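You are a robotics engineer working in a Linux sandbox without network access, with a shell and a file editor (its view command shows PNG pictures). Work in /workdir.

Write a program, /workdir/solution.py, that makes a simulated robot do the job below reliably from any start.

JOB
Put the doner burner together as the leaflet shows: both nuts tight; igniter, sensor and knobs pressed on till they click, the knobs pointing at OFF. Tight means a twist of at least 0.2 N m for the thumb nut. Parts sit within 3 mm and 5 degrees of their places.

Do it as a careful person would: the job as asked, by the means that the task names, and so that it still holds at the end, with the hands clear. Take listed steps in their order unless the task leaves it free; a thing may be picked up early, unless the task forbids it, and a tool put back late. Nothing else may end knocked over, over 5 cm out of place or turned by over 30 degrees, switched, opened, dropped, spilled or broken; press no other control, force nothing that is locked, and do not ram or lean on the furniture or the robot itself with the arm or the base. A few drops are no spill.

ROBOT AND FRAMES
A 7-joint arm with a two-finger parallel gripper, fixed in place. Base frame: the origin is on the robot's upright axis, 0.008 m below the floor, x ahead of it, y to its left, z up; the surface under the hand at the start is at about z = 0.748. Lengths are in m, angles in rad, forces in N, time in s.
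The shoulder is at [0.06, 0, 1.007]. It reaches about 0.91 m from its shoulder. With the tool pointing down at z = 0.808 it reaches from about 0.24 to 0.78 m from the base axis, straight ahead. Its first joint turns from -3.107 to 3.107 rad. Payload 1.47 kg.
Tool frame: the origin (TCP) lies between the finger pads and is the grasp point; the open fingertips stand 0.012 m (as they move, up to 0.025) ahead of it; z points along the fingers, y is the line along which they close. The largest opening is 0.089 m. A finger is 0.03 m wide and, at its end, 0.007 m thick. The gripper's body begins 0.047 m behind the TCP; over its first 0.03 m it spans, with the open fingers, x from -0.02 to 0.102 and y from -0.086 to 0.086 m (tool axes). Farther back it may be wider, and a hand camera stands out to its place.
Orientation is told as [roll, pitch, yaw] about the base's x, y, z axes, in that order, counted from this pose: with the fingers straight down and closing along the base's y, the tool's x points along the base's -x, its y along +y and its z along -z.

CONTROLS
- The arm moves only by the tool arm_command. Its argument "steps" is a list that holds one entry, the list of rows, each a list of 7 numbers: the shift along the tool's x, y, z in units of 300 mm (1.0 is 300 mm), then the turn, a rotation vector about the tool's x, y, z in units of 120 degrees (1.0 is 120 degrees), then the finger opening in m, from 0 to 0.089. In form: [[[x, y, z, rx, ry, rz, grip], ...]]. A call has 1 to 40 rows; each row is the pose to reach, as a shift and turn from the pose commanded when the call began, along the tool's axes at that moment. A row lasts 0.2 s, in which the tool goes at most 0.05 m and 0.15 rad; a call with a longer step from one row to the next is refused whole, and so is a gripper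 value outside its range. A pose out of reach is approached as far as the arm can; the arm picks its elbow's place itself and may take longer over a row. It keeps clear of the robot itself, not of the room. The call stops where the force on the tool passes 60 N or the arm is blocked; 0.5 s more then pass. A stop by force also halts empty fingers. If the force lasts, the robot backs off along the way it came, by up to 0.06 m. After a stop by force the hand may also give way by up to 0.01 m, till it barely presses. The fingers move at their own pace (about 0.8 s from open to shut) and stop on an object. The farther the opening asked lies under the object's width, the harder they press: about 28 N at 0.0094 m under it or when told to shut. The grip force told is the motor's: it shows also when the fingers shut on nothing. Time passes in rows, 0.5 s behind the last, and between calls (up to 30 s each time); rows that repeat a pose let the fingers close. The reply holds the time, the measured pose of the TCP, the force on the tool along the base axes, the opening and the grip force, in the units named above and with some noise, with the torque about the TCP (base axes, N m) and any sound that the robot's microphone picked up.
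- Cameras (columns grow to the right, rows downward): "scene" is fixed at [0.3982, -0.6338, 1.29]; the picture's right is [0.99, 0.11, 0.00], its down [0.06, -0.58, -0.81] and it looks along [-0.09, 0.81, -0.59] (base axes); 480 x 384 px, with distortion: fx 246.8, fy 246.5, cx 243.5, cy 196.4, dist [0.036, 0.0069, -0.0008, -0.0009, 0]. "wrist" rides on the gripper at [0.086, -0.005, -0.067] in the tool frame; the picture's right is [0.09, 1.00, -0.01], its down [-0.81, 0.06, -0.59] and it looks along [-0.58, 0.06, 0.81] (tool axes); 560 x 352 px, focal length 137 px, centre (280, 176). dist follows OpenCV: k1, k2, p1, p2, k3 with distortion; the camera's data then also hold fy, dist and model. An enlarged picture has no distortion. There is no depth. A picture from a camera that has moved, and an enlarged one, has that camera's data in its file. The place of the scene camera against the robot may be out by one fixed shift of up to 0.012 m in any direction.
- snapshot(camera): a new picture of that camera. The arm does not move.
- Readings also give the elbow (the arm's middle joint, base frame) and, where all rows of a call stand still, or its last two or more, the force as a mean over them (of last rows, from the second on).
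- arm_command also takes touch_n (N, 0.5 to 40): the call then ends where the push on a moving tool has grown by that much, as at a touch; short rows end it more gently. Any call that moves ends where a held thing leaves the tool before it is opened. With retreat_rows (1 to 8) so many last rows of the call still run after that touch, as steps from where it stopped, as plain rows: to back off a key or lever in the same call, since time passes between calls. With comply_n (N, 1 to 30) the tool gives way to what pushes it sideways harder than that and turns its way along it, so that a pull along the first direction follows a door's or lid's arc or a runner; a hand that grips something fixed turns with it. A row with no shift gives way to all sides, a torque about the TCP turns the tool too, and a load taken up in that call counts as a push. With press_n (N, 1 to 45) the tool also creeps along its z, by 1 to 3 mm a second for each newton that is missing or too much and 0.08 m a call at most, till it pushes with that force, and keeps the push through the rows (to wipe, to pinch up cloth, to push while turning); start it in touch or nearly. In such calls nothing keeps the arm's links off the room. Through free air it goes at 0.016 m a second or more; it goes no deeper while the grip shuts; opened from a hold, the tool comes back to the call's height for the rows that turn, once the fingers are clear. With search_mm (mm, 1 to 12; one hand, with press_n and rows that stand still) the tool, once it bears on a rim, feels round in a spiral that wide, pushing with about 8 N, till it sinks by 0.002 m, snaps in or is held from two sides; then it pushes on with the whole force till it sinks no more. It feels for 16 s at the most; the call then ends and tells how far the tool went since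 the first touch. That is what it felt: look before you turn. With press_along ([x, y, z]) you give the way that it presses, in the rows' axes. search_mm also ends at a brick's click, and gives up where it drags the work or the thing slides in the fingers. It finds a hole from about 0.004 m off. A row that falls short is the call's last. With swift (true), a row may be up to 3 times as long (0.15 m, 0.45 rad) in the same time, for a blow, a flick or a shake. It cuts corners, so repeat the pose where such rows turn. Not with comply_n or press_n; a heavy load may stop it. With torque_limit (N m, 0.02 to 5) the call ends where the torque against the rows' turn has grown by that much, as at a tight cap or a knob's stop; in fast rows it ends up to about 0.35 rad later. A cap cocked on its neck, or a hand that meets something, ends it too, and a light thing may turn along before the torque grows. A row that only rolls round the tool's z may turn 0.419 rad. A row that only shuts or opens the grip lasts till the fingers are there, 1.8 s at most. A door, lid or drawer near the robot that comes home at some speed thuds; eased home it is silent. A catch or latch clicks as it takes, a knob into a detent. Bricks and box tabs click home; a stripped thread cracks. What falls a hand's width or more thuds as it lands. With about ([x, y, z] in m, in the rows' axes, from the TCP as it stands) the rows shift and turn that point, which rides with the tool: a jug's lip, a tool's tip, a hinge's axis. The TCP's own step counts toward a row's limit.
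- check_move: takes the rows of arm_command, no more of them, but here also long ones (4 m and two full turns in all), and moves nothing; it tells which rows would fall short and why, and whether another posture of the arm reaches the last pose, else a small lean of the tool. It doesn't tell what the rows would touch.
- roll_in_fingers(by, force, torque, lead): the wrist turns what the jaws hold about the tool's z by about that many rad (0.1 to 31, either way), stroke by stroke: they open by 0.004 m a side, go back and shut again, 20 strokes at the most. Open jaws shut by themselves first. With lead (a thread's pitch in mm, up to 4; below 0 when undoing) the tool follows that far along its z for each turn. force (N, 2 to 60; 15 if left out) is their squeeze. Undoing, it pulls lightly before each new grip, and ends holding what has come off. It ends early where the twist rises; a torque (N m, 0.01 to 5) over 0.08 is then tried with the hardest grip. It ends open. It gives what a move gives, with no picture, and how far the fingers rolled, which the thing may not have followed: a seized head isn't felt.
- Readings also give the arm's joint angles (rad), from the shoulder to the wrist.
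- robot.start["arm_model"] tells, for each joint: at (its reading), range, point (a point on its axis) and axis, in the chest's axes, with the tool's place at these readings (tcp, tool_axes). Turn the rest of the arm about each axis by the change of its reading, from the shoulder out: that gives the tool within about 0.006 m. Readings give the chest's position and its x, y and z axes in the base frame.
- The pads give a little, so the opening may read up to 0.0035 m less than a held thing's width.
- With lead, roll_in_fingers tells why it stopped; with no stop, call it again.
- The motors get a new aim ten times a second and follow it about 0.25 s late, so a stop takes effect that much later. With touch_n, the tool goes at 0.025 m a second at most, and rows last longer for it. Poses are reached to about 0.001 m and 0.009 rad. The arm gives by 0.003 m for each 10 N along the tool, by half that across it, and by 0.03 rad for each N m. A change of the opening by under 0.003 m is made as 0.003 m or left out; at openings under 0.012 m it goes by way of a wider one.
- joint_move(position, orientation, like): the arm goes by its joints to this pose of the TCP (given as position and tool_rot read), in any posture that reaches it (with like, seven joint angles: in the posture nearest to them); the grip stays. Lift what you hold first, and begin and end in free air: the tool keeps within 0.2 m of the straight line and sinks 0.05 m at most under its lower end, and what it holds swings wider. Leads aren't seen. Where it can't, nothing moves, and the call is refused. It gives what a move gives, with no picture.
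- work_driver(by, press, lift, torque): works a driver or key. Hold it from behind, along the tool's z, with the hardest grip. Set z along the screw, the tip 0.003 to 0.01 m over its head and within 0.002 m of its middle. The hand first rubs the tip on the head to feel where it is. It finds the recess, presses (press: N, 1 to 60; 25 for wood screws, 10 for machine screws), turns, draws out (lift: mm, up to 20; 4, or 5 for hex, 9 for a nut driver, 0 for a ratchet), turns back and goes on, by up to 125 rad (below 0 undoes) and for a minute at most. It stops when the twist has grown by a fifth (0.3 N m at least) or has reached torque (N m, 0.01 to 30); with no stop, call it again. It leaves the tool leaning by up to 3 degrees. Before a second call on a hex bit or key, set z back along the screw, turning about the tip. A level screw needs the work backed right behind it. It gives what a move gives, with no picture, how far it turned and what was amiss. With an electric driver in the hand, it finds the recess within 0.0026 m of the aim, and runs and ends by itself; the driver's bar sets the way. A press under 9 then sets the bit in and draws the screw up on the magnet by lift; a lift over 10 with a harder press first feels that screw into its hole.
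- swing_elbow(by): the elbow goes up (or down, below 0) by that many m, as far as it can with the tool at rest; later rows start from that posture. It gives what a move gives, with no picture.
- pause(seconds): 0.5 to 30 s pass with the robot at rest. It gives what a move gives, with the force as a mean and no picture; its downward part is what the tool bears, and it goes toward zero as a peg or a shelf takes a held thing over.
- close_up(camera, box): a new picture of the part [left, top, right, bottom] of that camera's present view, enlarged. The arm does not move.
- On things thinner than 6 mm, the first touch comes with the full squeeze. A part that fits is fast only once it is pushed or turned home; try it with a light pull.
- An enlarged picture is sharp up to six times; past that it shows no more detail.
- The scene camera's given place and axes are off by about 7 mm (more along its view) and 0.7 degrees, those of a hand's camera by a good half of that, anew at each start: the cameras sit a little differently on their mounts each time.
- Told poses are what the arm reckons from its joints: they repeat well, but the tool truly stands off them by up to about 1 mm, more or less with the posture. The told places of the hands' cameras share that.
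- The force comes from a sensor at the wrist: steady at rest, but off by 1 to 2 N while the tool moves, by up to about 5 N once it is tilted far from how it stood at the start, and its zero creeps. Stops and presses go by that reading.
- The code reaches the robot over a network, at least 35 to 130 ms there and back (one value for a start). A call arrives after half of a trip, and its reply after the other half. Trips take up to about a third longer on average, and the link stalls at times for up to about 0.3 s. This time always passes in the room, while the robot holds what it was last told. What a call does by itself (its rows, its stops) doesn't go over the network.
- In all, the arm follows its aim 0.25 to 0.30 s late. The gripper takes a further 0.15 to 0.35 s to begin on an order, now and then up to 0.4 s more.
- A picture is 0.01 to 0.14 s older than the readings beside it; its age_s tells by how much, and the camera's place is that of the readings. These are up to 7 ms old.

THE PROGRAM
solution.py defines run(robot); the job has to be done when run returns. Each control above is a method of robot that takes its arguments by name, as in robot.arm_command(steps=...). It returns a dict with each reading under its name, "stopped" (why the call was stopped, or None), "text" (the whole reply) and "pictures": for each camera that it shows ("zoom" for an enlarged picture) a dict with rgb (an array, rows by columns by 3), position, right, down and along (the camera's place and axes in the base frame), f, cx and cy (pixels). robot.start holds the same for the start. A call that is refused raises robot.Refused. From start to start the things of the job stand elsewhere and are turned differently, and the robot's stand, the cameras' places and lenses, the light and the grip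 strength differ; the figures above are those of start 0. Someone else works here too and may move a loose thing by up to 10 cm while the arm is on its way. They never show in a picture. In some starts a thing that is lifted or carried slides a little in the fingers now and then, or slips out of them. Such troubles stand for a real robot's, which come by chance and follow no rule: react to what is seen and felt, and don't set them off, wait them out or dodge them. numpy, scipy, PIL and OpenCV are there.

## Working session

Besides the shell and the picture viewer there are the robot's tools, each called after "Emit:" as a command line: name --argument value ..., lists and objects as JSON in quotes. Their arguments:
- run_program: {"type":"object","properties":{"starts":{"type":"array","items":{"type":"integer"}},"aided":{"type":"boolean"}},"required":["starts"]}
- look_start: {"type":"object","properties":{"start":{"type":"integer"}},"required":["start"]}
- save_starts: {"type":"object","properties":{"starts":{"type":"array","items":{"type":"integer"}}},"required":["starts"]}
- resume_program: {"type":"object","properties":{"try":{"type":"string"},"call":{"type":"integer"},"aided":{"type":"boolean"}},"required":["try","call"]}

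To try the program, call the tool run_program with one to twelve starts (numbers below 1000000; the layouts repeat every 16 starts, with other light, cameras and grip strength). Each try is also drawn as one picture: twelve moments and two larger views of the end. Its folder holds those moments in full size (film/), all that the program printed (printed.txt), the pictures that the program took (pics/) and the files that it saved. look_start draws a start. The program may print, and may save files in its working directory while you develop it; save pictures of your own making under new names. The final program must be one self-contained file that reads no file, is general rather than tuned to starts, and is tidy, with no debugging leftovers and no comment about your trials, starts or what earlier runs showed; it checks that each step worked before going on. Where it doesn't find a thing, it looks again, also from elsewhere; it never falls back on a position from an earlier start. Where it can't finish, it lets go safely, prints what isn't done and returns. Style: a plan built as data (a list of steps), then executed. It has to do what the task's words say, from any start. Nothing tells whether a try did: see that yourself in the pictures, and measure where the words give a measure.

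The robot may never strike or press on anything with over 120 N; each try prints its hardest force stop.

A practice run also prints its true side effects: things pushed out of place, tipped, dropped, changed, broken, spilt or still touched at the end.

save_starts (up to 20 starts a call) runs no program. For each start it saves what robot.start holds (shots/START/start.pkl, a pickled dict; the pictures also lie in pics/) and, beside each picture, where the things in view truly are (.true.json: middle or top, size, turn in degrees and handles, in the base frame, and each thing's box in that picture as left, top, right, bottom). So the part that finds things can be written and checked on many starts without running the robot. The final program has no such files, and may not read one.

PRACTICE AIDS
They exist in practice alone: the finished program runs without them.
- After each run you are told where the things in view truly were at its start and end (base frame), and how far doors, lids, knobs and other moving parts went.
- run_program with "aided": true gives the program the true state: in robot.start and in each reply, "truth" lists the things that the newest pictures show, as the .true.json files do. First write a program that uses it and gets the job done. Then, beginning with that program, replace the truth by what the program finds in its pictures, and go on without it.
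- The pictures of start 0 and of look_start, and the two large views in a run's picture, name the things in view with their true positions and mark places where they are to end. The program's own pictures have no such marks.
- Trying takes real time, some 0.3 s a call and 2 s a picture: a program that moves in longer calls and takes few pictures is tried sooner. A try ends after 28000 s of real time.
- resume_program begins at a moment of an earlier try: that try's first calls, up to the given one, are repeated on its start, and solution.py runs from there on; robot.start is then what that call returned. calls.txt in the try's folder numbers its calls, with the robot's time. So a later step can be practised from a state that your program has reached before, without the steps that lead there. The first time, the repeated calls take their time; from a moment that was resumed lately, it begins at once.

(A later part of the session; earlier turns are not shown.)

```bash
cd /workdir && cat src/i_grasps.py src/j_plan.py src/m_run.py
```

```text
# ---------------------------------------------------------------- choosing grasps

@dataclass(frozen=True, eq=False)
class Hold:
    """A way to hold a part, in its own frame and in mm."""
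    width: float
    turns: np.ndarray       # the turns about the part's axis in which it may be taken
    points: np.ndarray      # what the pads should cover, before that turn
    spare: float = -np.inf  # the fingers stay this high above the part's foot; without it the part cannot be put in
    cost: float = 0.0
    line: tuple = (0, 1, 0)     # along which the fingers close, before that turn
    aside: float = 0.0          # how far the fingers keep off the middle


def round_hold(width, low, high, *rest):
    return Hold(width, turns(24), patch(0, 0, range(low, high)), *rest)


def end_holds(length):
    return [Hold(length, turns(1), patch(0, 0, length / 2), cost=0.6, line=(0, 0, way)) for way in (1, -1)]


def off_centre(holds):
    """The holds shifted along the pads, for parts that lie close to something."""
    return [replace(hold, aside=aside, cost=hold.cost + abs(aside) / 40)
            for hold in holds for aside in (-7, 7, -12, 12, -19, 19)]


def side(low, high, half=12):
    return patch(range(-half, half + 1, 3), 0, range(low, high))


PROBE_HOLDS = [round_hold(12, 17, 36, 17), round_hold(12, 26, 35, 3, 0.3), round_hold(12, 14, 34), *end_holds(51)]
HOLDS = {
    "tile": [Hold(45, turns(2), side(6, 13), 5.3), Hold(45, turns(2), side(3, 12)),
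             Hold(65, turns(2, np.pi / 2), side(3, 12)),
             Hold(78.5, np.radians([50, -50, 130, -130]), side(3, 12, 6), cost=0.5)],
    "igniter": PROBE_HOLDS,
    "sensor": PROBE_HOLDS,
    "spacer": [round_hold(18, 7, 22, 7), round_hold(18, 12, 22, 1, 0.3), round_hold(18, 8, 22), *end_holds(22)],
    "guard": [Hold(56, turns(2), side(-2, 8), -4)],
    "nut": [round_hold(27.5, 5, 14, 3.5), round_hold(27.5, 5, 13), *end_holds(14)],
    "knob": [Hold(12, turns(2, np.pi / 2), side(15, 27), 13.5), round_hold(38, 3, 11), *end_holds(28)],
}
SHOULDER_HOLD = round_hold(4, 39, 48, 40)
PRESS_HOLDS = {"igniter": SHOULDER_HOLD, "sensor": SHOULDER_HOLD, "knob": HOLDS["knob"][0]}
PITCHES = np.radians([0, 4, -4, 8, -8, 13, -13, 18, -18, 24, -24, 30, -30, 37, -37, 45, -45, 54, -54])
SET_TILTS = {   # the tilts at which a part may be let go; from the small ones it falls upright
    "tile": [0, 30], "igniter": [0, 90], "sensor": [0, 90], "spacer": [0, 20, 90], "guard": [],
    "nut": [0, 30, 90, 180], "knob": [0, 20, 40, 90, 130, 180]}
MOST_LEAN = 1.0
LEAST_ROOM = 0.0012


@dataclass(frozen=True, eq=False)
class Grasp:
    tool: Pose
    width: float
    opening: float
    cost: float


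def grasp_of(part, hold, about, pitch, floor):
    """The grasp that covers most of the hold with the fingers over the floor, if there is any."""
    closing = part.pose.R @ turn_z(about) @ hold.line
    if abs(closing[2]) > 0.3:
        return None
    along = turn(closing * pitch) @ unit(closing * closing[2] - UP)
    R = np.column_stack([np.cross(closing, along), closing, along])
    width = hold.width * part.scale * MM
    points = part.out(hold.points @ turn_z(about).T)
    offsets = patch(hold.aside or range(-14, 15), 0, np.arange(-2, 16, 0.5)) * MM
    tips = points.mean(0) + offsets @ R.T
    corners = tips[:, None] + np.outer([-0.016, 0.016], R[:, 0])
    free = corners[..., 2].min(1) - (width / 2 + 0.012) * abs(closing[2]) > floor
    free &= part.into(corners)[..., 2].min(1) >= hold.spare
    local = (points - tips[:, None]) @ R
    covered = ((np.abs(local[..., 0]) < 0.0135) & (local[..., 2] < -0.0005)).mean(1) * free
    best = (covered - 8 * np.abs(offsets[:, 0]) - 2 * offsets[:, 2]).argmax()
    if covered[best] < 0.2:
        return None
    tool = Pose(tips[best] - along * tip_depth(width), R)
    return Grasp(tool, width, width, hold.cost + 0.5 * (1 - covered[best]))


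def lean_of(tool):
    return angle_between(-UP, tool.R[:, 2])


def strain(tool):
    """The cost of a pose for the arm: leaning, rolling and stretching."""
    lean = lean_of(tool)
    if lean > MOST_LEAN or not reachable(tool):
        return np.inf
    return lean + 2 * max(lean - 0.6, 0) ** 2 + 0.02 * roll(tool) ** 2 + 4 * max(stretch(tool) - 0.63, 0)


def crowding(room):
    return np.inf if room < LEAST_ROOM else max(1 - room / 0.009, 0) ** 2


def cheapest(options, further_cost):
    """Options are (cost, thing); further_cost(thing) gives (more cost, result) and is slow."""
    best = (np.inf, None)
    for cost, thing in sorted(options, key=lambda option: option[0]):
        if cost >= best[0]:
            break
        more, result = further_cost(thing)
        if cost + more < best[0]:
            best = (cost + more, result)
    return best


def least_crowded(options, width, obstacles, slack=0.0):
    """Of (cost, tool pose) options the cheapest in which the fingers can let go, with its cost."""
    return cheapest(options, lambda tool: (crowding(obstacles.room(hand(tool, width + 0.005)) + slack), tool))


def seatings(held, targets, rise, most_tilt):
    """The tool poses, with their costs, that lower the held part by rise onto one of the targets."""
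    for target in targets:
        wanted = (target * held.pose.inverse()).shifted(UP * rise)
        if stretch(wanted) < MOST_STRETCH + 0.3 * most_tilt:
            tool = leaned(wanted, target.p + UP * rise)
            tilt = angle_between(tool.R[:, 2], wanted.R[:, 2])
            if tilt <= most_tilt + 1e-6:
                yield strain(tool) + 5 * tilt, tool.shifted(-UP * rise)


def handy(part):
    """Whether the part lies turned so that the wrist can take it on from there."""
    away = heading(bearing(part.middle - SHOULDER))
    if part.axis[2] < 0.7:
        return part.axis @ away < 0.2
    return part.kind != "knob" or part.pose.R[:, 1] @ away > -0.3


def landings(held, width, spot):
    """The tool poses, with their costs, that set the held part down on the spot; upright is best."""
    if abs(held.axis[1]) > 0.9:
        lies = [FINGERS_DOWN @ held.pose.R]
    else:
        tilts = {sign * np.radians(angle) for angle in SET_TILTS[held.kind] for sign in (1, -1)}
        lies = [turn(tilt * held.pose.R[1]) for tilt in tilts]
    for part in (resting(held.kind, held.scale, R, spot) for R in lies):
        tool, tilt = part.pose * held.pose.inverse(), angle_between(part.axis, UP)
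        fall = max(spot[2] + MM - hand(tool, width).bottom, 0)
        if lean_of(tool) < MOST_LEAN and fall < 0.012:
            for yaw in np.outer(turns(12), UP):
                if handy(part.at(part.pose.turned(yaw, spot))):
                    turned = tool.turned(yaw, spot).shifted(fall * UP)
                    yield strain(turned) + tilt + 1.5 * tilt ** 2 + 40 * fall, turned


def best_grasp(part, holds, obstacles, release_cost, most_slant=np.pi):
    """The cheapest grasp, counting what release_cost(the part in the tool's frame, width) adds; or None."""
    floor = obstacles.table_z if part.kind == "guard" else max(part.bottom, obstacles.table_z)
    grasps = [grasp_of(part, hold, about, pitch, floor + 0.002 * (part.axis[2] > 0.7))
              for hold in holds for about in hold.turns for pitch in PITCHES]

    def slant(grasp):
        return angle_between(-part.axis, grasp.tool.R[:, 2])

    def further_cost(grasp):
        cost, play = min((crowding(obstacles.room(hand(grasp.tool, grasp.width + play))) + extra, play)
                         for play, extra in ((0.014, 0), (0.009, 0.1), (0.005, 0.4)))
        if np.isfinite(cost):
            cost += release_cost(part.at(grasp.tool.inverse() * part.pose), grasp.width) - slant(grasp)
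        return cost, replace(grasp, opening=grasp.width + play)

    options = [(g.cost + strain(g.tool) + slant(g), g) for g in grasps if g and slant(g) < most_slant]
    return cheapest(options, further_cost)[1]


# ---------------------------------------------------------------- the plan

@dataclass(frozen=True, eq=False)
class Step:
    """One part goes to its spot on the case. Heights are those of its foot over the case's top, in mm."""
    name: str
    kind: str
    spot: tuple
    mouth: float            # where it meets its pocket, socket, stud or stem
    caught: float           # from where on it can only go further in
    rest: float             # how far it goes in by its own weight
    home: float             # where it ends
    ways: int               # in how many turns about its axis it fits
    finish: str = ""        # "click" or "screw"


PLAN = [
    *(Step(f"tile {n}", "tile", spot, RIM_TOP, 2.3, 0, 0, 2) for n, spot in enumerate(POCKETS, 1)),
    Step("igniter", "igniter", SOCKETS[0], SOCKET_TOP, 8, 3.5, 2, 24, "click"),
    Step("sensor", "sensor", SOCKETS[1], SOCKET_TOP, 8, 3.5, 2, 24, "click"),
    *(Step(f"spacer {n}", "spacer", spot, STUD_TOP, 20, 0, 0, 24) for n, spot in enumerate(STUDS, 1)),
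    Step("guard", "guard", (0, STUDS[0][1]), STUD_TOP, 27, 22, 22, 2),
    *(Step(f"nut {n}", "nut", spot, STUD_TOP, 41, 37.5, 30, 24, "screw") for n, spot in enumerate(STUDS, 1)),
    *(Step(f"knob {n}", "knob", spot, STEM_TOP, 10.5, 7, 5.5, 1, "click") for n, spot in enumerate(DIALS, 1)),
]


# ---------------------------------------------------------------- the job

def recover(fitter):
    for _ in range(3):
        try:
            return fitter.free_hand()
        except Trouble as trouble:
            print(f"freeing the hand: {trouble}")
    if fitter.held:
        fitter.lay_down(OVER_ALL)


def carry_out(fitter, step):
    for _ in range(6):
        try:
            return fitter.do(step)
        except (Trouble, fitter.arm.robot.Refused) as trouble:
            print(f"{step.name}: {trouble}")
            recover(fitter)
    raise Lost(f"{step.name} failed time and again")


def run(robot):
    fitter, left = Fitter(robot), list(PLAN)
    try:
        fitter.get_bearings()
        while left:
            carry_out(fitter, left[0])
            left.pop(0)
    except (Trouble, Lost, robot.Refused) as reason:
        print(f"Stopped: {reason}. Not done: {', '.join(step.name for step in left)}.")
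    if fitter.scene:
        fitter.rise(OVER_ALL)
```

```bash
cd /workdir && cat src/k_looking.py
```

```text
# ---------------------------------------------------------------- getting about and looking

ROUGH_TABLE_Z = 0.742
SURVEY_RINGS = [(0.33, 1.25, 4), (0.55, 1.2, 5), (0.78, 1.1, 6)]    # distance, half the sweep, pictures
OVER_TABLE, OVER_CASE, OVER_ALL = 0.075, 0.115, 0.3                 # heights to travel at


class Scout:
    """Moves the hand clear of things and keeps the scene up to date."""

    def __init__(self, robot):
        self.arm = Arm(robot)
        self.eye = Eye(self.arm)
        self.scene = None
        self.held = None    # the part in the fingers, in the tool's frame

    def carried(self, tool):
        """What the fingers hold with the tool at this pose: one part or none."""
        return [self.held.at(tool * self.held.pose)] if self.held else []

    def load(self, tool):
        return [hand(tool, max(self.arm.width, self.arm.opening)), *self.carried(tool)]

    def raised(self, tool, height):
        lowest = min(body.bottom for body in self.load(tool))
        return leaned(tool.shifted(UP * max(0, self.scene.table_z + height - lowest)))

    def rise(self, height):
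        self.arm.move(self.raised(self.arm.aim, height), 0.015)

    def free_way(self, goal, least_height):
        """The poses over the tool and over the goal between which nothing is in the way."""
        obstacles = self.scene.obstacles()
        for height in np.arange(least_height, OVER_ALL + 0.02, 0.02):
            start, end = self.raised(self.arm.aim, height), self.raised(goal, height)
            if all(obstacles.room(body, below=0.012) > 0.012
                   for tool in poses_between(start, end, 0.02) for body in self.load(tool)):
                break
        return start, end

    def fly_over(self, goal, least_height=OVER_TABLE):
        """Rises and goes over the goal; if the arm ends in a bad posture, it unfolds and comes again."""
        arm = self.arm
        for unfolded in (False, True):
            start, end = self.free_way(goal, least_height)
            if norm(start.p - arm.aim.p) > 0.003:
                arm.go(start, 0.025)
            arm.go(end, 0.035 if self.held else ROW_SHIFT)
            if (arm.keep_elbow_up() or unfolded) and norm(arm.pose.p - end.p) < 0.01:
                return
            self.rise(OVER_ALL)
            arm.unfold()
        raise Trouble("the arm does not get there")

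    def travel(self, goal):
        self.fly_over(goal)
        if norm(goal.p - self.arm.aim.p) > MM:
            self.arm.go(goal, 0.03)

    def sweep(self, side):
        """Pictures of the whole table within reach."""
        views = []
        for n, (distance, half, count) in enumerate(SURVEY_RINGS):
            for angle in np.linspace(half, -half, count) * (-1) ** n + 0.3 * side:
                target = np.append((SHOULDER + distance * heading(angle))[:2], ROUGH_TABLE_Z)
                self.arm.swing_to(self.eye.viewpoint(target, 0.4, side))
                views.append(self.eye.close_up(target, 0.49, 0.3))
        return views

    def calibrate_on(self, case):
        """Looks at the case from all round to calibrate the camera. Gives the case, or None if it is not one."""
        arm, eye = self.arm, self.eye
        views, finger_views = [], []
        for distance, side, lean, opening in CALIBRATION_VIEWS:
            arm.opening = opening
            arm.go(eye.viewpoint(case.pose.p, distance, side, lean=lean))
            views.append(eye.close_up(case.pose.p, 0.44, 0.2))
            finger_views.append(eye.finger_view())
        case = eye.calibrate(case, views, finger_views)
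        if match(views, case) > 0.5:
            return case
        eye.mount = Pose()
        arm.go(leaned(arm.aim.shifted(0.2 * UP)))
        return None

    def get_bearings(self):
        """Finds the case and takes stock of the parts."""
        self.arm.unfold()
        for side in (0.0, 0.6, -0.6):
            views = self.sweep(side)
            sheet = Sheet(views, ROUGH_TABLE_Z, 0.004)
            ahead = sheet.seen & (norm(sheet.points[..., :2] - [0.55, 0]) < 0.35)
            table_tone = np.median(sheet.tones[ahead], 0) * [0, 1, 1]
            score, case = find_large("case", views, ROUGH_TABLE_Z, table_tone, [0.97, 1.03],
                                     lambda points: norm((points - SHOULDER)[..., :2]) < 0.85)
            case = self.calibrate_on(case) if score > 0.3 else None
            if case:
                break
        else:
            raise Lost("the burner case was not found")
        for view in views:
            view.pose = view.told * self.eye.mount
        self.scene = Scene(views, table_tone, case)
        for kind in ("guard", "tile", "knob", "spacer", "nut", "sensor", "igniter"):
            self.take_stock(kind, views, LAID_OUT, trust=0.62)

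    def take_stock(self, kind, views, scope=FALLEN, trust=np.inf, doubtful=()):
        """Follows up the likeliest places in the views till no part of the kind is missing."""
        scene, doubtful = self.scene, list(doubtful)

        def wanted(part, tried=()):
            known = scene.all_of(kind)
            return len(known) < sum(step.kind == kind for step in PLAN) and all(
                norm((part.middle - body.middle)[:2]) > min(0.9 * part.radius, 0.03) for body in [*known, *tried])

        tried = []
        for merit, guess in scene.leads(kind, views, scope):
            if wanted(guess, tried) and len(tried) < 6:
                grade, part = scene.recognise(self.two_views(guess), guess) if merit < trust else (PLAIN, guess)
                if grade > SURE:
                    scene.loose.append(part)
                else:
                    tried.append(guess)
                    doubtful.append((grade, part))
        for grade, part in best_first(doubtful):
            if grade > LIKELY and wanted(part):
                scene.loose.append(part)

    def viewpoints(self, body):
        """Pairs of tool poses that show the body from two sides, the best pair first."""
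        eye, along = self.eye, body.pose.R[:, 0]
        for further, side in product((0, 0.06, 0.15), (0, 0.8, -0.8, 1.6, -1.6)):
            if body.kind == "guard":
                across = wrap(2 * (bearing(along) - bearing(body.middle - SHOULDER)) + np.pi) / 2
                yield [eye.viewpoint(body.middle + shift * along, 0.22 + further, across + side / 3)
                       for shift in (-0.1, 0.1)]
            else:
                yield [eye.viewpoint(body.middle, 0.17 + 0.7 * body.radius + further, side + split, UNDER_FINGERS)
                       for split in (-0.8, 0.8)]

    def two_views(self, body):
        """Close-ups of the body's place from two sides."""
        obstacles = self.scene.obstacles()

        def faults(tools):
            return sum(2 * (obstacles.room(hand(tool, WIDE_OPEN), below=0.015) <= 0.015) + (not reachable(tool))
                       for tool in tools)

        span = (0.48, 0.2) if body.kind == "guard" else (0.07 + 1.3 * body.radius,)
        views = []
        for tool in min(self.viewpoints(body), key=faults):
            self.travel(tool)
            views.append(self.eye.close_up(body.middle, *span))
        return views

    def look_round(self, point, span):
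        """A wide picture from over a point of the table."""
        point = np.append(point[:2], self.scene.table_z + 0.015)
        self.travel(self.eye.viewpoint(point, 0.38))
        return [self.eye.close_up(point, span, 0.3)]

    def locate(self, kind):
        """A loose part of the kind, freshly measured. What is not where it was is searched for."""
        scene = self.scene
        for side in (0.0, 0.7, -0.7, None):
            known = [body for body in scene.loose if body.kind == kind]
            for guess in sorted(known, key=lambda body: not covers(scene.case, body.middle)):
                count = len(scene.loose)
                views = self.two_views(guess)
                scene.loose.remove(guess)
                grade, part = scene.recognise(views, guess)
                if grade > SURE:
                    scene.loose.append(part)
                else:
                    views = self.look_round(guess.middle, 0.45 + 2 * guess.radius)
                    self.take_stock(kind, views, doubtful=[(grade, part)])
                if len(scene.loose) >= count:
                    return scene.loose[-1]
            if side is not None:
                self.rise(OVER_ALL)
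                self.take_stock(kind, self.sweep(side))
        raise Lost(f"no {kind} was found")

    def sight_case(self, step):
        """Measures the case afresh from over a step's spot. If it is far off, finds it again and says False."""
        scene = self.scene
        others = scene.assembly() + self.carried(self.arm.pose)
        views = [self.eye.close_up(scene.case.out([*step.spot, 0]), 0.3, 0.16)]
        case = fit(views, scene.case, [0.01, 0.01, 0, 0, 0, 0.03, 0], (4, 3, 2, 1.5, 1, 1), others)
        if match(views, case, others) > 0.45:
            scene.case = case
            return True
        views = self.look_round(scene.case.middle, 0.7)
        others = scene.assembly() + self.carried(self.arm.pose)
        _, found = find_large("case", views, scene.table_z, scene.table_tone, [scene.scale], scene.on_table)
        fits = [level_fit(views, body, others) for body in (scene.case, found) if body]
        _, scene.case = best_match(views, fits, others)
        return False
```

```bash
cd /workdir && cat src/l_fitting.py
```

```text
# ---------------------------------------------------------------- handling the parts

SQUEEZE = 0.0105        # how far under a part's width the fingers are told to go: the full grip
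THREAD_PITCH = 0.00125
SEATED, TIGHT = 0.17, (0.21, 0.25, 0.3, 0.34)   # twists in N m


class Handler(Scout):
    """Picks loose parts up and puts them down."""

    def __init__(self, robot):
        super().__init__(robot)
        self.held_width = 0.0
        self.taken_from = None

    def pick(self, part, grasp):
        arm, scene = self.arm, self.scene
        in_hand = grasp.tool.inverse() * part.pose
        clear = UP * (part.top - hand(grasp.tool, grasp.opening).bottom + 0.012)
        arm.opening = min(grasp.opening, WIDE_OPEN)
        self.fly_over(leaned(grasp.tool.shifted(clear)))
        views, others = [self.eye.close_up(part.middle, 0.04 + 1.5 * part.radius)], scene.things(part)
        if part.kind == "guard":
            seen = fit(views, part, [0, 0.02, 0, 0, 0, 0, 0], others=others, axes=part.pose.R)
        else:
            seen = level_fit(views, part, others)
        if match(views, seen, others) < 0.42 or norm(seen.middle - part.middle) > 0.004:
            raise Trouble(f"the {part.kind} is no longer where it was")
        tool = seen.pose * in_hand.inverse()
        arm.settle(leaned(tool.shifted(clear)))
        if arm.lower(tool, 0.005) > 0.003:
            raise Trouble(f"the fingers met something on their way to the {part.kind}")
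        if abs(arm.grip(grasp.width - SQUEEZE) - grasp.width) > 0.004:
            arm.grip(grasp.opening)
            raise Trouble(f"the fingers did not get hold of the {part.kind}")
        scene.loose.remove(part)
        taken = (arm.pose.inverse() * seen.pose).p
        self.held = part.at(Pose(np.array([taken[0], in_hand.p[1], taken[2]]), in_hand.R))
        self.held_width = grasp.width
        aside = scene.way_out(seen)
        self.taken_from = seen.pose.shifted(aside)
        if aside.any():
            arm.go(arm.aim.shifted(aside + MM * UP), 0.004)
        arm.go(leaned(arm.aim.shifted(0.02 * UP)), 0.008)

    def holding(self):
        return self.held is not None and self.arm.width > self.held_width - 0.005

    def sight_held(self):
        """Checks how the part sits in the fingers."""
        if not self.holding():
            raise Trouble(f"the {self.held.kind} slipped out of the fingers")
        tool = self.arm.pose
        part, = self.carried(tool)
        view = self.eye.close_up(part.middle, 0.03 + 1.5 * part.radius)
        seen = in_fingers(view, part, tool)
        if match([view], seen) > 0.5:
            self.held = seen.at(tool.inverse() * seen.pose)

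    def let_go(self):
        """Opens the fingers and lifts them off the part. Gives the part as it was left."""
        arm = self.arm
        part, = self.carried(arm.pose)
        self.held = None
        arm.grip(arm.width + 0.007)
        lift = part.top - hand(arm.pose, arm.width).bottom + 0.01
        arm.move(leaned(arm.aim.shifted(UP * lift)), 0.012)
        return part

    def set_down(self, spot):
        """Puts the held part on the spot or, failing that, back where it came from."""
        obstacles = self.scene.obstacles()

        def landing():
            _, tool = least_crowded(landings(self.held, self.held_width, spot), self.held_width, obstacles)
            return tool or leaned(self.taken_from * self.held.pose.inverse())

        self.fly_over(landing())
        self.sight_held()
        self.travel(landing().shifted(0.015 * UP))
        self.lay_down(0.018)

    def shift(self, part):
        """Moves a loose part to a free spot, righting it as far as the wrist can."""
        obstacles, spot = self.scene.obstacles(part), self.scene.free_spot(part)
        for holds in (HOLDS[part.kind], off_centre(HOLDS[part.kind])):
            grasp = best_grasp(part, holds, obstacles,
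                               lambda held, width: least_crowded(landings(held, width, spot), width, obstacles)[0])
            if grasp:
                self.pick(part, grasp)
                return self.set_down(spot)
        raise Trouble(f"the fingers find no way to the {part.kind}")

    def lay_down(self, depth):
        """Lowers the held part till it is borne, by that depth at most, and leaves it there."""
        self.arm.lower(self.arm.aim.shifted(-depth * UP), 0.002)
        self.scene.loose.insert(0, self.let_go())

    def free_hand(self):
        """Gets the hand empty and clear of things after a mishap."""
        arm, scene = self.arm, self.scene
        if self.held and not self.holding():
            dropped, = self.carried(arm.pose)
            self.held = None
            foot = np.append(dropped.middle[:2], max(scene.levels(dropped.middle, 0)))
            scene.loose.insert(0, resting(dropped.kind, scene.scale, dropped.pose.R, foot))
        if not self.held and arm.opening < arm.width - 0.002:
            arm.grip(arm.width + 0.007)
        self.rise(OVER_CASE)
        if self.held:
            self.set_down(scene.free_spot(*self.carried(arm.pose)))


class Fitter(Handler):
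    """Carries out the steps of the plan."""

    def targets(self, step, height):
        case = self.scene.case
        return [Pose(case.out([*step.spot, height]), case.pose.R @ turn_z(angle)) for angle in turns(step.ways)]

    def seating(self, step, held, width, obstacles, strict=True):
        """The cost and the tool pose for putting a part so held into its place."""
        rise = (step.mouth - step.rest + 6) * MM
        more_tilt, slack = (0, 0) if strict else (0.03, 0.002)
        most_tilt = 0.11 * (step.kind in ("tile", "guard")) + more_tilt
        return least_crowded(seatings(held, self.targets(step, step.rest), rise, most_tilt), width, obstacles, slack)

    def fetch(self, step):
        """Takes the step's part in a hold in which it fits, shifting or righting it first if there is none."""
        holds = [hold for hold in HOLDS[step.kind] if np.isfinite(hold.spare)]
        for _ in range(5):
            part = self.locate(step.kind)
            obstacles = self.scene.obstacles(part)
            grasp = best_grasp(part, holds, obstacles, lambda held, width: self.seating(step, held, width, obstacles)[0],
                               0.55 if step.kind == "tile" else MOST_LEAN)
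            if grasp:
                return self.pick(part, grasp)
            self.shift(part)
        raise Trouble(f"the {step.kind} cannot be held so that it fits")

    def hover(self, step, tool_of):
        """Goes over the step's spot and measures the case there; tool_of() gives the pose that is aimed at."""
        for _ in range(3):
            self.fly_over(tool_of(), OVER_CASE)
            if self.sight_case(step):
                return
        raise Trouble("the case cannot be made out")

    def put_in(self, step):
        """Carries the held part to its spot, lowers it in and lets it go."""
        arm, scene = self.arm, self.scene
        depth, near_enough = (np.array([step.mouth, step.caught]) - step.rest) * scene.scale * MM

        def seat():
            _, tool = self.seating(step, self.held, self.held_width, scene.obstacles(), strict=False)
            if not tool:
                raise Trouble(f"the {step.kind} sits badly in the fingers")
            lowest = self.carried(tool)[0].bottom
            return tool.shifted(UP * max(scene.case.out([0, 0, step.rest])[2] - lowest, 0))

        for searches in (0, 1, 2) if step.kind == "tile" else (2, 2):
            self.hover(step, seat)
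            self.sight_held()
            tool = seat()
            arm.settle(tool.shifted(UP * (depth + 0.006)))
            if arm.insert(tool, near_enough, searches) and self.holding():
                left_at = self.let_go().pose
                place = min(self.targets(step, step.rest), key=lambda pose: angle_off(pose, left_at))
                scene.fitted[step] = scene.case.pose.inverse() * place
                return
        raise Trouble(f"the {step.kind} does not go in")

    def check(self, step):
        """Looks whether the part sits at its spot and gives its height in mm. If not, it counts as loose again."""
        scene = self.scene
        views = self.two_views(scene.fitted_part(step))
        self.sight_case(step)
        guess, place = scene.fitted_part(step), scene.fitted.pop(step)
        grade, seen = scene.recognise(views, guess)
        if grade > FAIR:
            *spot, height = scene.case.into(seen.pose.p)
            askew = min(angle_off(pose, seen.pose) for pose in self.targets(step, height))
            limits = (2.6, 2.5, 0.06) if step.kind == "tile" else (6, 4.5, 0.3)
            if np.all(np.less((norm(np.subtract(spot, step.spot)), height - step.rest, askew), limits)):
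                scene.fitted[step] = place
                return height
        scene.loose.insert(0, seen if grade > LIKELY else guess)
        raise Trouble(f"the {step.kind} does not sit in its place")

    def grips_in_place(self, step, hold, height):
        """For each pitch that leaves room, the tool poses round the fitted part, sorted by their roll."""
        obstacles = self.scene.obstacles(step)
        part = self.scene.part(step.kind, self.targets(step, height)[0])
        sunk = UP * (step.home - height) * MM
        for pitch in PITCHES[:15]:
            grasps = [grasp_of(part, hold, about, pitch, -np.inf) for about in hold.turns]
            tools = [g.tool for g in grasps if g and reachable(g.tool)
                     and obstacles.room(hand(g.tool.shifted(sunk), g.width + 0.01)) > 0.003]
            if tools:
                yield sorted(tools, key=roll)

    def reach_in(self, step, tool, opening):
        """Brings the open fingers down round a part on the case."""
        arm, scene = self.arm, self.scene
        arm.opening, on_case = opening, scene.case.pose.inverse() * tool
        self.hover(step, lambda: scene.case.pose * on_case)
        tool = scene.case.pose * on_case
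        arm.settle(leaned(tool.shifted(0.02 * UP)))
        if arm.lower(tool, 0.004) > 0.003:
            raise Trouble(f"the fingers met something on their way to the {step.kind}")

    def back_out(self, opening):
        self.arm.grip(opening)
        self.arm.go(leaned(self.arm.aim.shifted(0.03 * UP)), 0.012)

    def click(self, step, height):
        """Presses the part straight down till it is heard to snap in."""
        arm, hold = self.arm, PRESS_HOLDS[step.kind]
        if "snap" in arm.heard:
            return
        tools = next(self.grips_in_place(step, hold, height), None)
        if not tools:
            raise Trouble(f"the fingers find no way to the {step.kind}")
        width = hold.width * self.scene.scale * MM
        self.reach_in(step, min(tools, key=strain), width + 0.012)
        arm.grip(width - SQUEEZE)
        arm.push_till_snap()
        self.back_out(width + 0.01)
        if "snap" not in arm.heard:
            raise Trouble(f"the {step.kind} did not click")

    def screw(self, step, height):
        """Runs the nut down stroke by stroke and tightens it."""
        scene, hold = self.scene, HOLDS["nut"][0]
        arcs = (longest_arc(tools) for tools in self.grips_in_place(step, hold, height))
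        first, sweep = next((arc for arc in arcs if arc[1] > 1.0), (None, 0))
        if not first:
            raise Trouble("there is no room to turn the nut")
        width, travel = np.array([hold.width, height - step.home]) * scene.scale * MM
        self.reach_in(step, first, width + 0.01)
        strokes = Strokes(self.arm, scene.case.out([*step.spot, 0]), sweep, width, travel)
        most_turn = 2 * np.pi * (travel + 0.005) / THREAD_PITCH
        for _ in range(80):
            if strokes.turn(sweep, SEATED, 0.13) or strokes.turned > most_turn:
                break
        borne = list(takewhile(lambda twist: any([strokes.turn(0.6, twist, 0.03) for _ in range(2)]), TIGHT))
        self.back_out(width + 0.008)
        if not borne or self.check(step) > step.home + 3.5:
            raise Trouble("the nut is not tight yet")

    def do(self, step):
        if step not in self.scene.fitted:
            self.fetch(step)
            self.arm.heard = ""
            self.put_in(step)
        height = max(self.check(step), step.home)
        if step.finish:
            getattr(self, step.finish)(step, height)


class Strokes:
    """Turns a nut with the fingers, which start round it and may swing by sweep about the stud."""

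    def __init__(self, arm, stud, sweep, width, travel):
        self.arm, self.stud, self.sweep, self.width, self.travel = arm, stud, sweep, width, travel
        self.first = arm.aim
        self.angle = self.turned = 0.0

    def tool_at(self, angle, turned):
        sunk = min(turned * THREAD_PITCH / (2 * np.pi), self.travel)
        return self.first.turned(-UP * angle, self.stud).shifted(-UP * sunk)

    def turn(self, length, twist, pace):
        """Makes one stroke. Tells whether the nut bore the twist, which ends it."""
        arm = self.arm
        start = 0.0 if self.angle + min(length, 0.5) > self.sweep else self.angle
        arm.follow([self.tool_at(a, self.turned) for a in steps_to(self.angle, start, ROW_TURN)])
        unloaded = arm.torque[2]
        if abs(arm.grip(self.width - SQUEEZE) - self.width) > 0.004:
            raise Trouble("the nut is not between the fingers")
        angles = steps_to(start, min(start + length, self.sweep), pace)
        stopped = arm.follow([self.tool_at(a, self.turned + a - start) for a in angles],
                             torque_limit=max(twist + unloaded - arm.torque[2], 0.03))
        borne = stopped and "torque" in str(arm.reply["stopped"])
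        self.angle = start + (0.3 - turn_vector(arm.pose.R @ self.tool_at(start, 0).R.T)[2]) % (2 * np.pi) - 0.3
        self.turned += self.angle - start
        arm.grip(self.width + 0.008)
        return borne


def steps_to(start, end, pace):
    return np.linspace(start, end, int(abs(end - start) / pace) + 2)[1:]


def longest_arc(tools):
    """Of tool poses round a nut, sorted by roll: the first of the longest unbroken run, and its angle."""
    gaps = np.flatnonzero(np.diff([roll(tool) for tool in tools]) > 0.4) + 1
    run = max(np.split(np.arange(len(tools)), gaps), key=len)
    run = run[max(0, (len(run) - 17) // 2):][:17]
    return tools[run[0]], (len(run) - 1) * np.pi / 12
```

```bash
cd /workdir && cat src/d_vision.py src/g_eye.py
```

```text
# ---------------------------------------------------------------- pictures and shape fitting

class View:
    """A picture with its camera; mount corrects the camera's told pose."""

    def __init__(self, picture, mount=Pose(), blockers=()):
        self.rgb = np.asarray(picture["rgb"], np.float32)
        self.height, self.width = self.rgb.shape[:2]
        self.f, self.centre = picture["f"], np.array([picture["cx"], picture["cy"]]) - 0.5
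        axes = np.column_stack([picture["right"], picture["down"], picture["along"]])
        self.told = Pose(np.array(picture["position"], float), Rotation.from_matrix(axes).as_matrix())
        self.pose = self.told * mount
        self.blockers = list(blockers)
        self.layers = {}

    def project(self, points, pose=None):
        q = (pose or self.pose).into(points)
        return self.centre + self.f * q[..., :2] / np.maximum(q[..., 2:], 1e-4)

    def onto_level(self, pixels, z):
        flat = (np.asarray(pixels, float) - self.centre) / self.f
        rays = np.concatenate([flat, np.ones_like(flat[..., :1])], -1) @ self.pose.R.T
        return self.pose.p + rays * (z - self.pose.p[2]) / np.minimum(rays[..., 2:], -1e-3)

    def holds(self, pixels, border=1):
        return ((pixels >= border) & (pixels <= [self.width - 1 - border, self.height - 1 - border])).all(-1)

    def sees(self, points, others=()):
        seen = self.holds(self.project(points), 2)
        for body in [*self.blockers, *others]:
            seen &= ~body.hides(points, self.pose.p)
        return seen

    def pixel_size(self, points):
        return np.maximum(self.pose.into(points)[..., 2], 0.02) / self.f

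    def layer(self, blur):
        """Brightness and two colour differences, blurred."""
        blur = 0.7 * 1.5 ** max(0, round(np.log(max(blur, 0.1) / 0.7) / np.log(1.5)))
        if blur not in self.layers:
            mix = np.array([[0.33, 0.34, 0.33], [1.0, 0.0, -1.0], [0.6, -1.2, 0.6]], np.float32)
            self.layers[blur] = cv2.GaussianBlur(self.rgb @ mix.T, (0, 0), blur)
        return self.layers[blur], blur


def sample(image, pixels):
    """Bilinear look-up at pixels of any array shape (..., 2)."""
    flat = pixels.reshape(-1, 2).astype(np.float32)
    padded = np.vstack([flat, np.zeros((-len(flat) % 512 or 512, 2), np.float32)]).reshape(-1, 512, 2)
    values = cv2.remap(image, padded, None, cv2.INTER_LINEAR, borderMode=cv2.BORDER_REPLICATE)
    return values.reshape(-1, *image.shape[2:])[:len(flat)].reshape(*pixels.shape[:-1], *image.shape[2:])


@dataclass
class Edges:
    """The visible edge samples of a body in one view, and where the picture shows them."""
    local: np.ndarray
    pixels: np.ndarray
    normals: np.ndarray
    signs: np.ndarray
    sizes: np.ndarray
    found: np.ndarray = None
    weights: np.ndarray = None


def expected_edges(view, body, others=()):
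    samples = body.shape.visible_edges(body.into(view.pose.p))
    samples = samples[view.sees(body.out(samples[:, :3]), others)]
    points = body.out(samples[:, :3])
    pixels = view.project(points)
    along = unit(view.project(body.out(samples[:, :3] + 0.1 * samples[:, 3:6])) - pixels)
    normals = np.column_stack([along[:, 1], -along[:, 0]])
    return Edges(samples[:, :3], pixels, normals, samples[:, 6], view.pixel_size(points))


def colour_step(image, spots, gap, signs):
    """The size of the colour step of the wanted sign across the spots: plain and as a contrast."""
    ahead, behind = sample(image, spots + gap), sample(image, spots - gap)
    step = ahead - behind
    size = np.sqrt(np.einsum("...i,...i", step, step)) * (step[..., 0] * signs >= 0)
    return size, size / (40 + (ahead[..., 0] + behind[..., 0]) / 2)


def clearness(contrast):
    return contrast ** 2 / (contrast ** 2 + 0.05 ** 2)


def find_edges(view, body, window, others=()):
    """Looks up to window (m) to either side of each expected edge sample."""
    edges = expected_edges(view, body, others)
    if len(edges.local) == 0:
        return replace(edges, found=edges.pixels, weights=np.zeros(0))
    reach = np.maximum(window / edges.sizes, 1.5)
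    image, blur = view.layer(np.median(reach) / 8)
    grid = np.linspace(-1.0, 1.0, 25)
    normals = edges.normals[:, None]
    spots = edges.pixels[:, None] + (reach[:, None] * grid)[..., None] * normals
    gap = (0.5 + 0.8 * blur) * normals
    size, contrast = colour_step(image, spots, gap, edges.signs[:, None])
    left, middle, right = size[:, :-2], size[:, 1:-1], size[:, 2:]
    merit = ((middle >= left) & (middle > right)) * np.sqrt(contrast[:, 1:-1]) * np.exp(-grid[1:-1] ** 2)
    rows, best = np.arange(len(merit)), merit.argmax(1)
    a, b, c = left[rows, best], middle[rows, best], right[rows, best]
    offset = grid[best + 1] + np.clip((c - a) / (2 * (2 * b - a - c) + 1e-9), -0.5, 0.5) * (grid[1] - grid[0])
    edges.found = edges.pixels + (offset * reach)[:, None] * edges.normals
    edges.weights = clearness(contrast[rows, best + 1]) * (merit[rows, best] > 0) * view.holds(edges.found)
    return edges


def edge_errors(view, body, edges, camera=None):
    moved = view.project(body.out(edges.local), camera) - edges.found
    return (moved * edges.normals).sum(1) * edges.sizes


def robust_solve(errors_of, x, found, window, spread, rounds=4):
    """A Gauss-Newton step with Cauchy weights; spread is how far each unknown may be from zero."""
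    weights = np.concatenate([edges.weights for edges in found])
    tolerance = np.maximum(0.3 * window, 0.4 * np.concatenate([edges.sizes for edges in found]))
    errors = errors_of(x)
    jacobian = np.column_stack([(errors_of(x + d) - errors) / 1e-5 for d in 1e-5 * np.eye(len(x))])
    prior = 1 / np.maximum(spread, 1e-9) ** 2
    move = np.zeros(len(x))
    for _ in range(rounds):
        w = weights / (1 + ((errors + jacobian @ move) / tolerance) ** 2) / (3 * tolerance) ** 2
        move = -np.linalg.solve((jacobian.T * w) @ jacobian + np.diag(prior),
                                jacobian.T @ (w * errors) + prior * x)
    return x + move


def displaced(body, x, axes=np.eye(3)):
    """The body shifted by x[:3], turned about its middle by x[3:6] and grown by x[6]."""
    pose = body.pose.turned(axes @ x[3:6], body.middle).shifted(axes @ x[:3])
    return replace(body, pose=pose, scale=body.scale * (1 + x[6]))


def confirmed_edges(view, body, others):
    """The body's edges, weighted by how well the view shows them just where they should be."""
    edges = find_edges(view, body, 0.8 * MM, others)
    edges.weights *= np.exp(-(edge_errors(view, body, edges) / np.maximum(0.6 * MM, edges.sizes)) ** 2)
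    return edges


def match(views, body, others=()):
    """The share of the body's expected edges that the views show."""
    hits = np.concatenate([confirmed_edges(view, body, others).weights for view in views])
    return hits.sum() / (len(hits) + 5)


def evidence(views, body, others):
    """A stricter match: that of the weakest direction of edges, not counting fine texture, less if much is hidden."""
    hits, ways = [], []
    for view in views:
        edges = confirmed_edges(view, body, others)
        mm = MM / view.pixel_size(body.middle)
        _, broad = colour_step(view.layer(mm)[0], edges.found, 1.3 * mm * edges.normals, edges.signs)
        hits.append(edges.weights * (body.shape.dark or clearness(broad)))
        ways.append(unit(edges.normals @ view.pose.R[:2, :2].T))
    hits, shares = np.concatenate(hits), (np.vstack(ways) @ heading(turns(16))[:, :2].T) ** 2
    in_sight = len(hits) / sum(len(body.shape.visible_edges(body.into(view.pose.p))) for view in views)
    return (hits @ shares / (shares.sum(0) + 3)).min() * np.sqrt(min(in_sight / 0.6, 1))


def fit(views, body, spread, windows=(4, 2.5, 1.5, 1, 0.7), others=(), axes=np.eye(3)):
    """Moves the body onto its edges. Spread: freedom in shift (3), turn (3) and size."""
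    x = np.zeros(7)
    for window in windows:
        found = [find_edges(view, displaced(body, x, axes), window * MM, others) for view in views]

        def errors_of(y):
            moved = displaced(body, y, axes)
            return np.concatenate([edge_errors(view, moved, edges) for view, edges in zip(views, found)])

        x = robust_solve(errors_of, x, found, window * MM, np.asarray(spread, float))
    return displaced(body, x, axes)


# ---------------------------------------------------------------- the hand camera

BESIDE_FINGERS, UNDER_FINGERS = 0.21, 0.48     # how far a line of sight slants from the tool's z
CALIBRATION_VIEWS = [   # distance, turn round the case, lean, opening
    (0.32, 0, 0, 0.08), (0.21, -1.2, 0, 0.07), (0.21, -2.3, 0, 0.055), (0.21, 0, 0.45, 0.03),
    (0.21, 1.2, 0, 0.04), (0.21, 2.3, 0, 0.06), (0.18, 0, 0, WIDE_OPEN)]


class Eye:
    def __init__(self, arm):
        self.arm = arm
        self.whole = View(arm.robot.snapshot(camera="wrist")["pictures"]["wrist"])
        self.seat = arm.pose.inverse() * self.whole.told
        self.mount = Pose()

    def viewpoint(self, target, distance, side=0.0, slant=BESIDE_FINGERS, lean=0.0):
        """A tool pose that shows the target from that distance; side turns the hand round it."""
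        R = attitude(bearing(target - SHOULDER) - np.pi + side, outward(target, lean))
        sight = np.array([-np.sin(slant), 0, np.cos(slant)])
        return leaned(Pose(target - R @ (self.seat.p + distance * sight), R), target, MOST_STRETCH - 0.01)

    def close_up(self, target, width, height=None):
        """An enlarged picture that covers so many m round the target."""
        whole, arm = self.whole, self.arm
        whole.pose = arm.pose * self.seat * self.mount
        full = np.array([whole.width, whole.height])
        share = np.clip((np.array([width, height or width]) / whole.pixel_size(target) / full).max(), 1 / 6, 0.9)
        half = full * share / 2
        middle = np.clip(whole.project(target), half, full - half)
        box = np.round([*(middle - half), *(middle + half)]).astype(int).tolist()
        picture = arm.robot.close_up(camera="wrist", box=box)["pictures"]["zoom"]
        return View(picture, self.mount, [hand(arm.pose, arm.width, whole=False)])

    def finger_view(self):
        arm = self.arm
        view = self.close_up(arm.pose.out([0, 0, 0.012]), 0.12, 0.06)
        view.blockers = []
        return view, Body("fingers", finger_outline(arm.width), arm.pose)

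    def calibrate(self, case, views, finger_views):
        """Fits the camera's mount together with the case's pose and size. Gives the case."""
        x = np.zeros(13)
        spread = np.array([0.05, 0.05, 0.05, 0, 0, 0.2, 0.1] + [0.004, 0.004, 0.008, 0.01, 0.01, 0.01])

        def mount(y):
            return Pose(y[7:10], turn(y[10:]))

        for window in (14, 12, 10, 8, 6, 5, 4, 3, 2, 2, 1.5, 1, 1):
            pairs = [(view, None) for view in views] + (finger_views if window <= 2 else [])
            found = []
            for view, fingers in pairs:
                view.pose = view.told * mount(x)
                found.append(find_edges(view, fingers or displaced(case, x), window * MM))

            def errors_of(y):
                return np.concatenate([edge_errors(view, fingers or displaced(case, y), edges, view.told * mount(y))
                                       for (view, fingers), edges in zip(pairs, found)])

            x = robust_solve(errors_of, x, found, window * MM, spread)
        self.mount = mount(x)
        return displaced(case, x)
```

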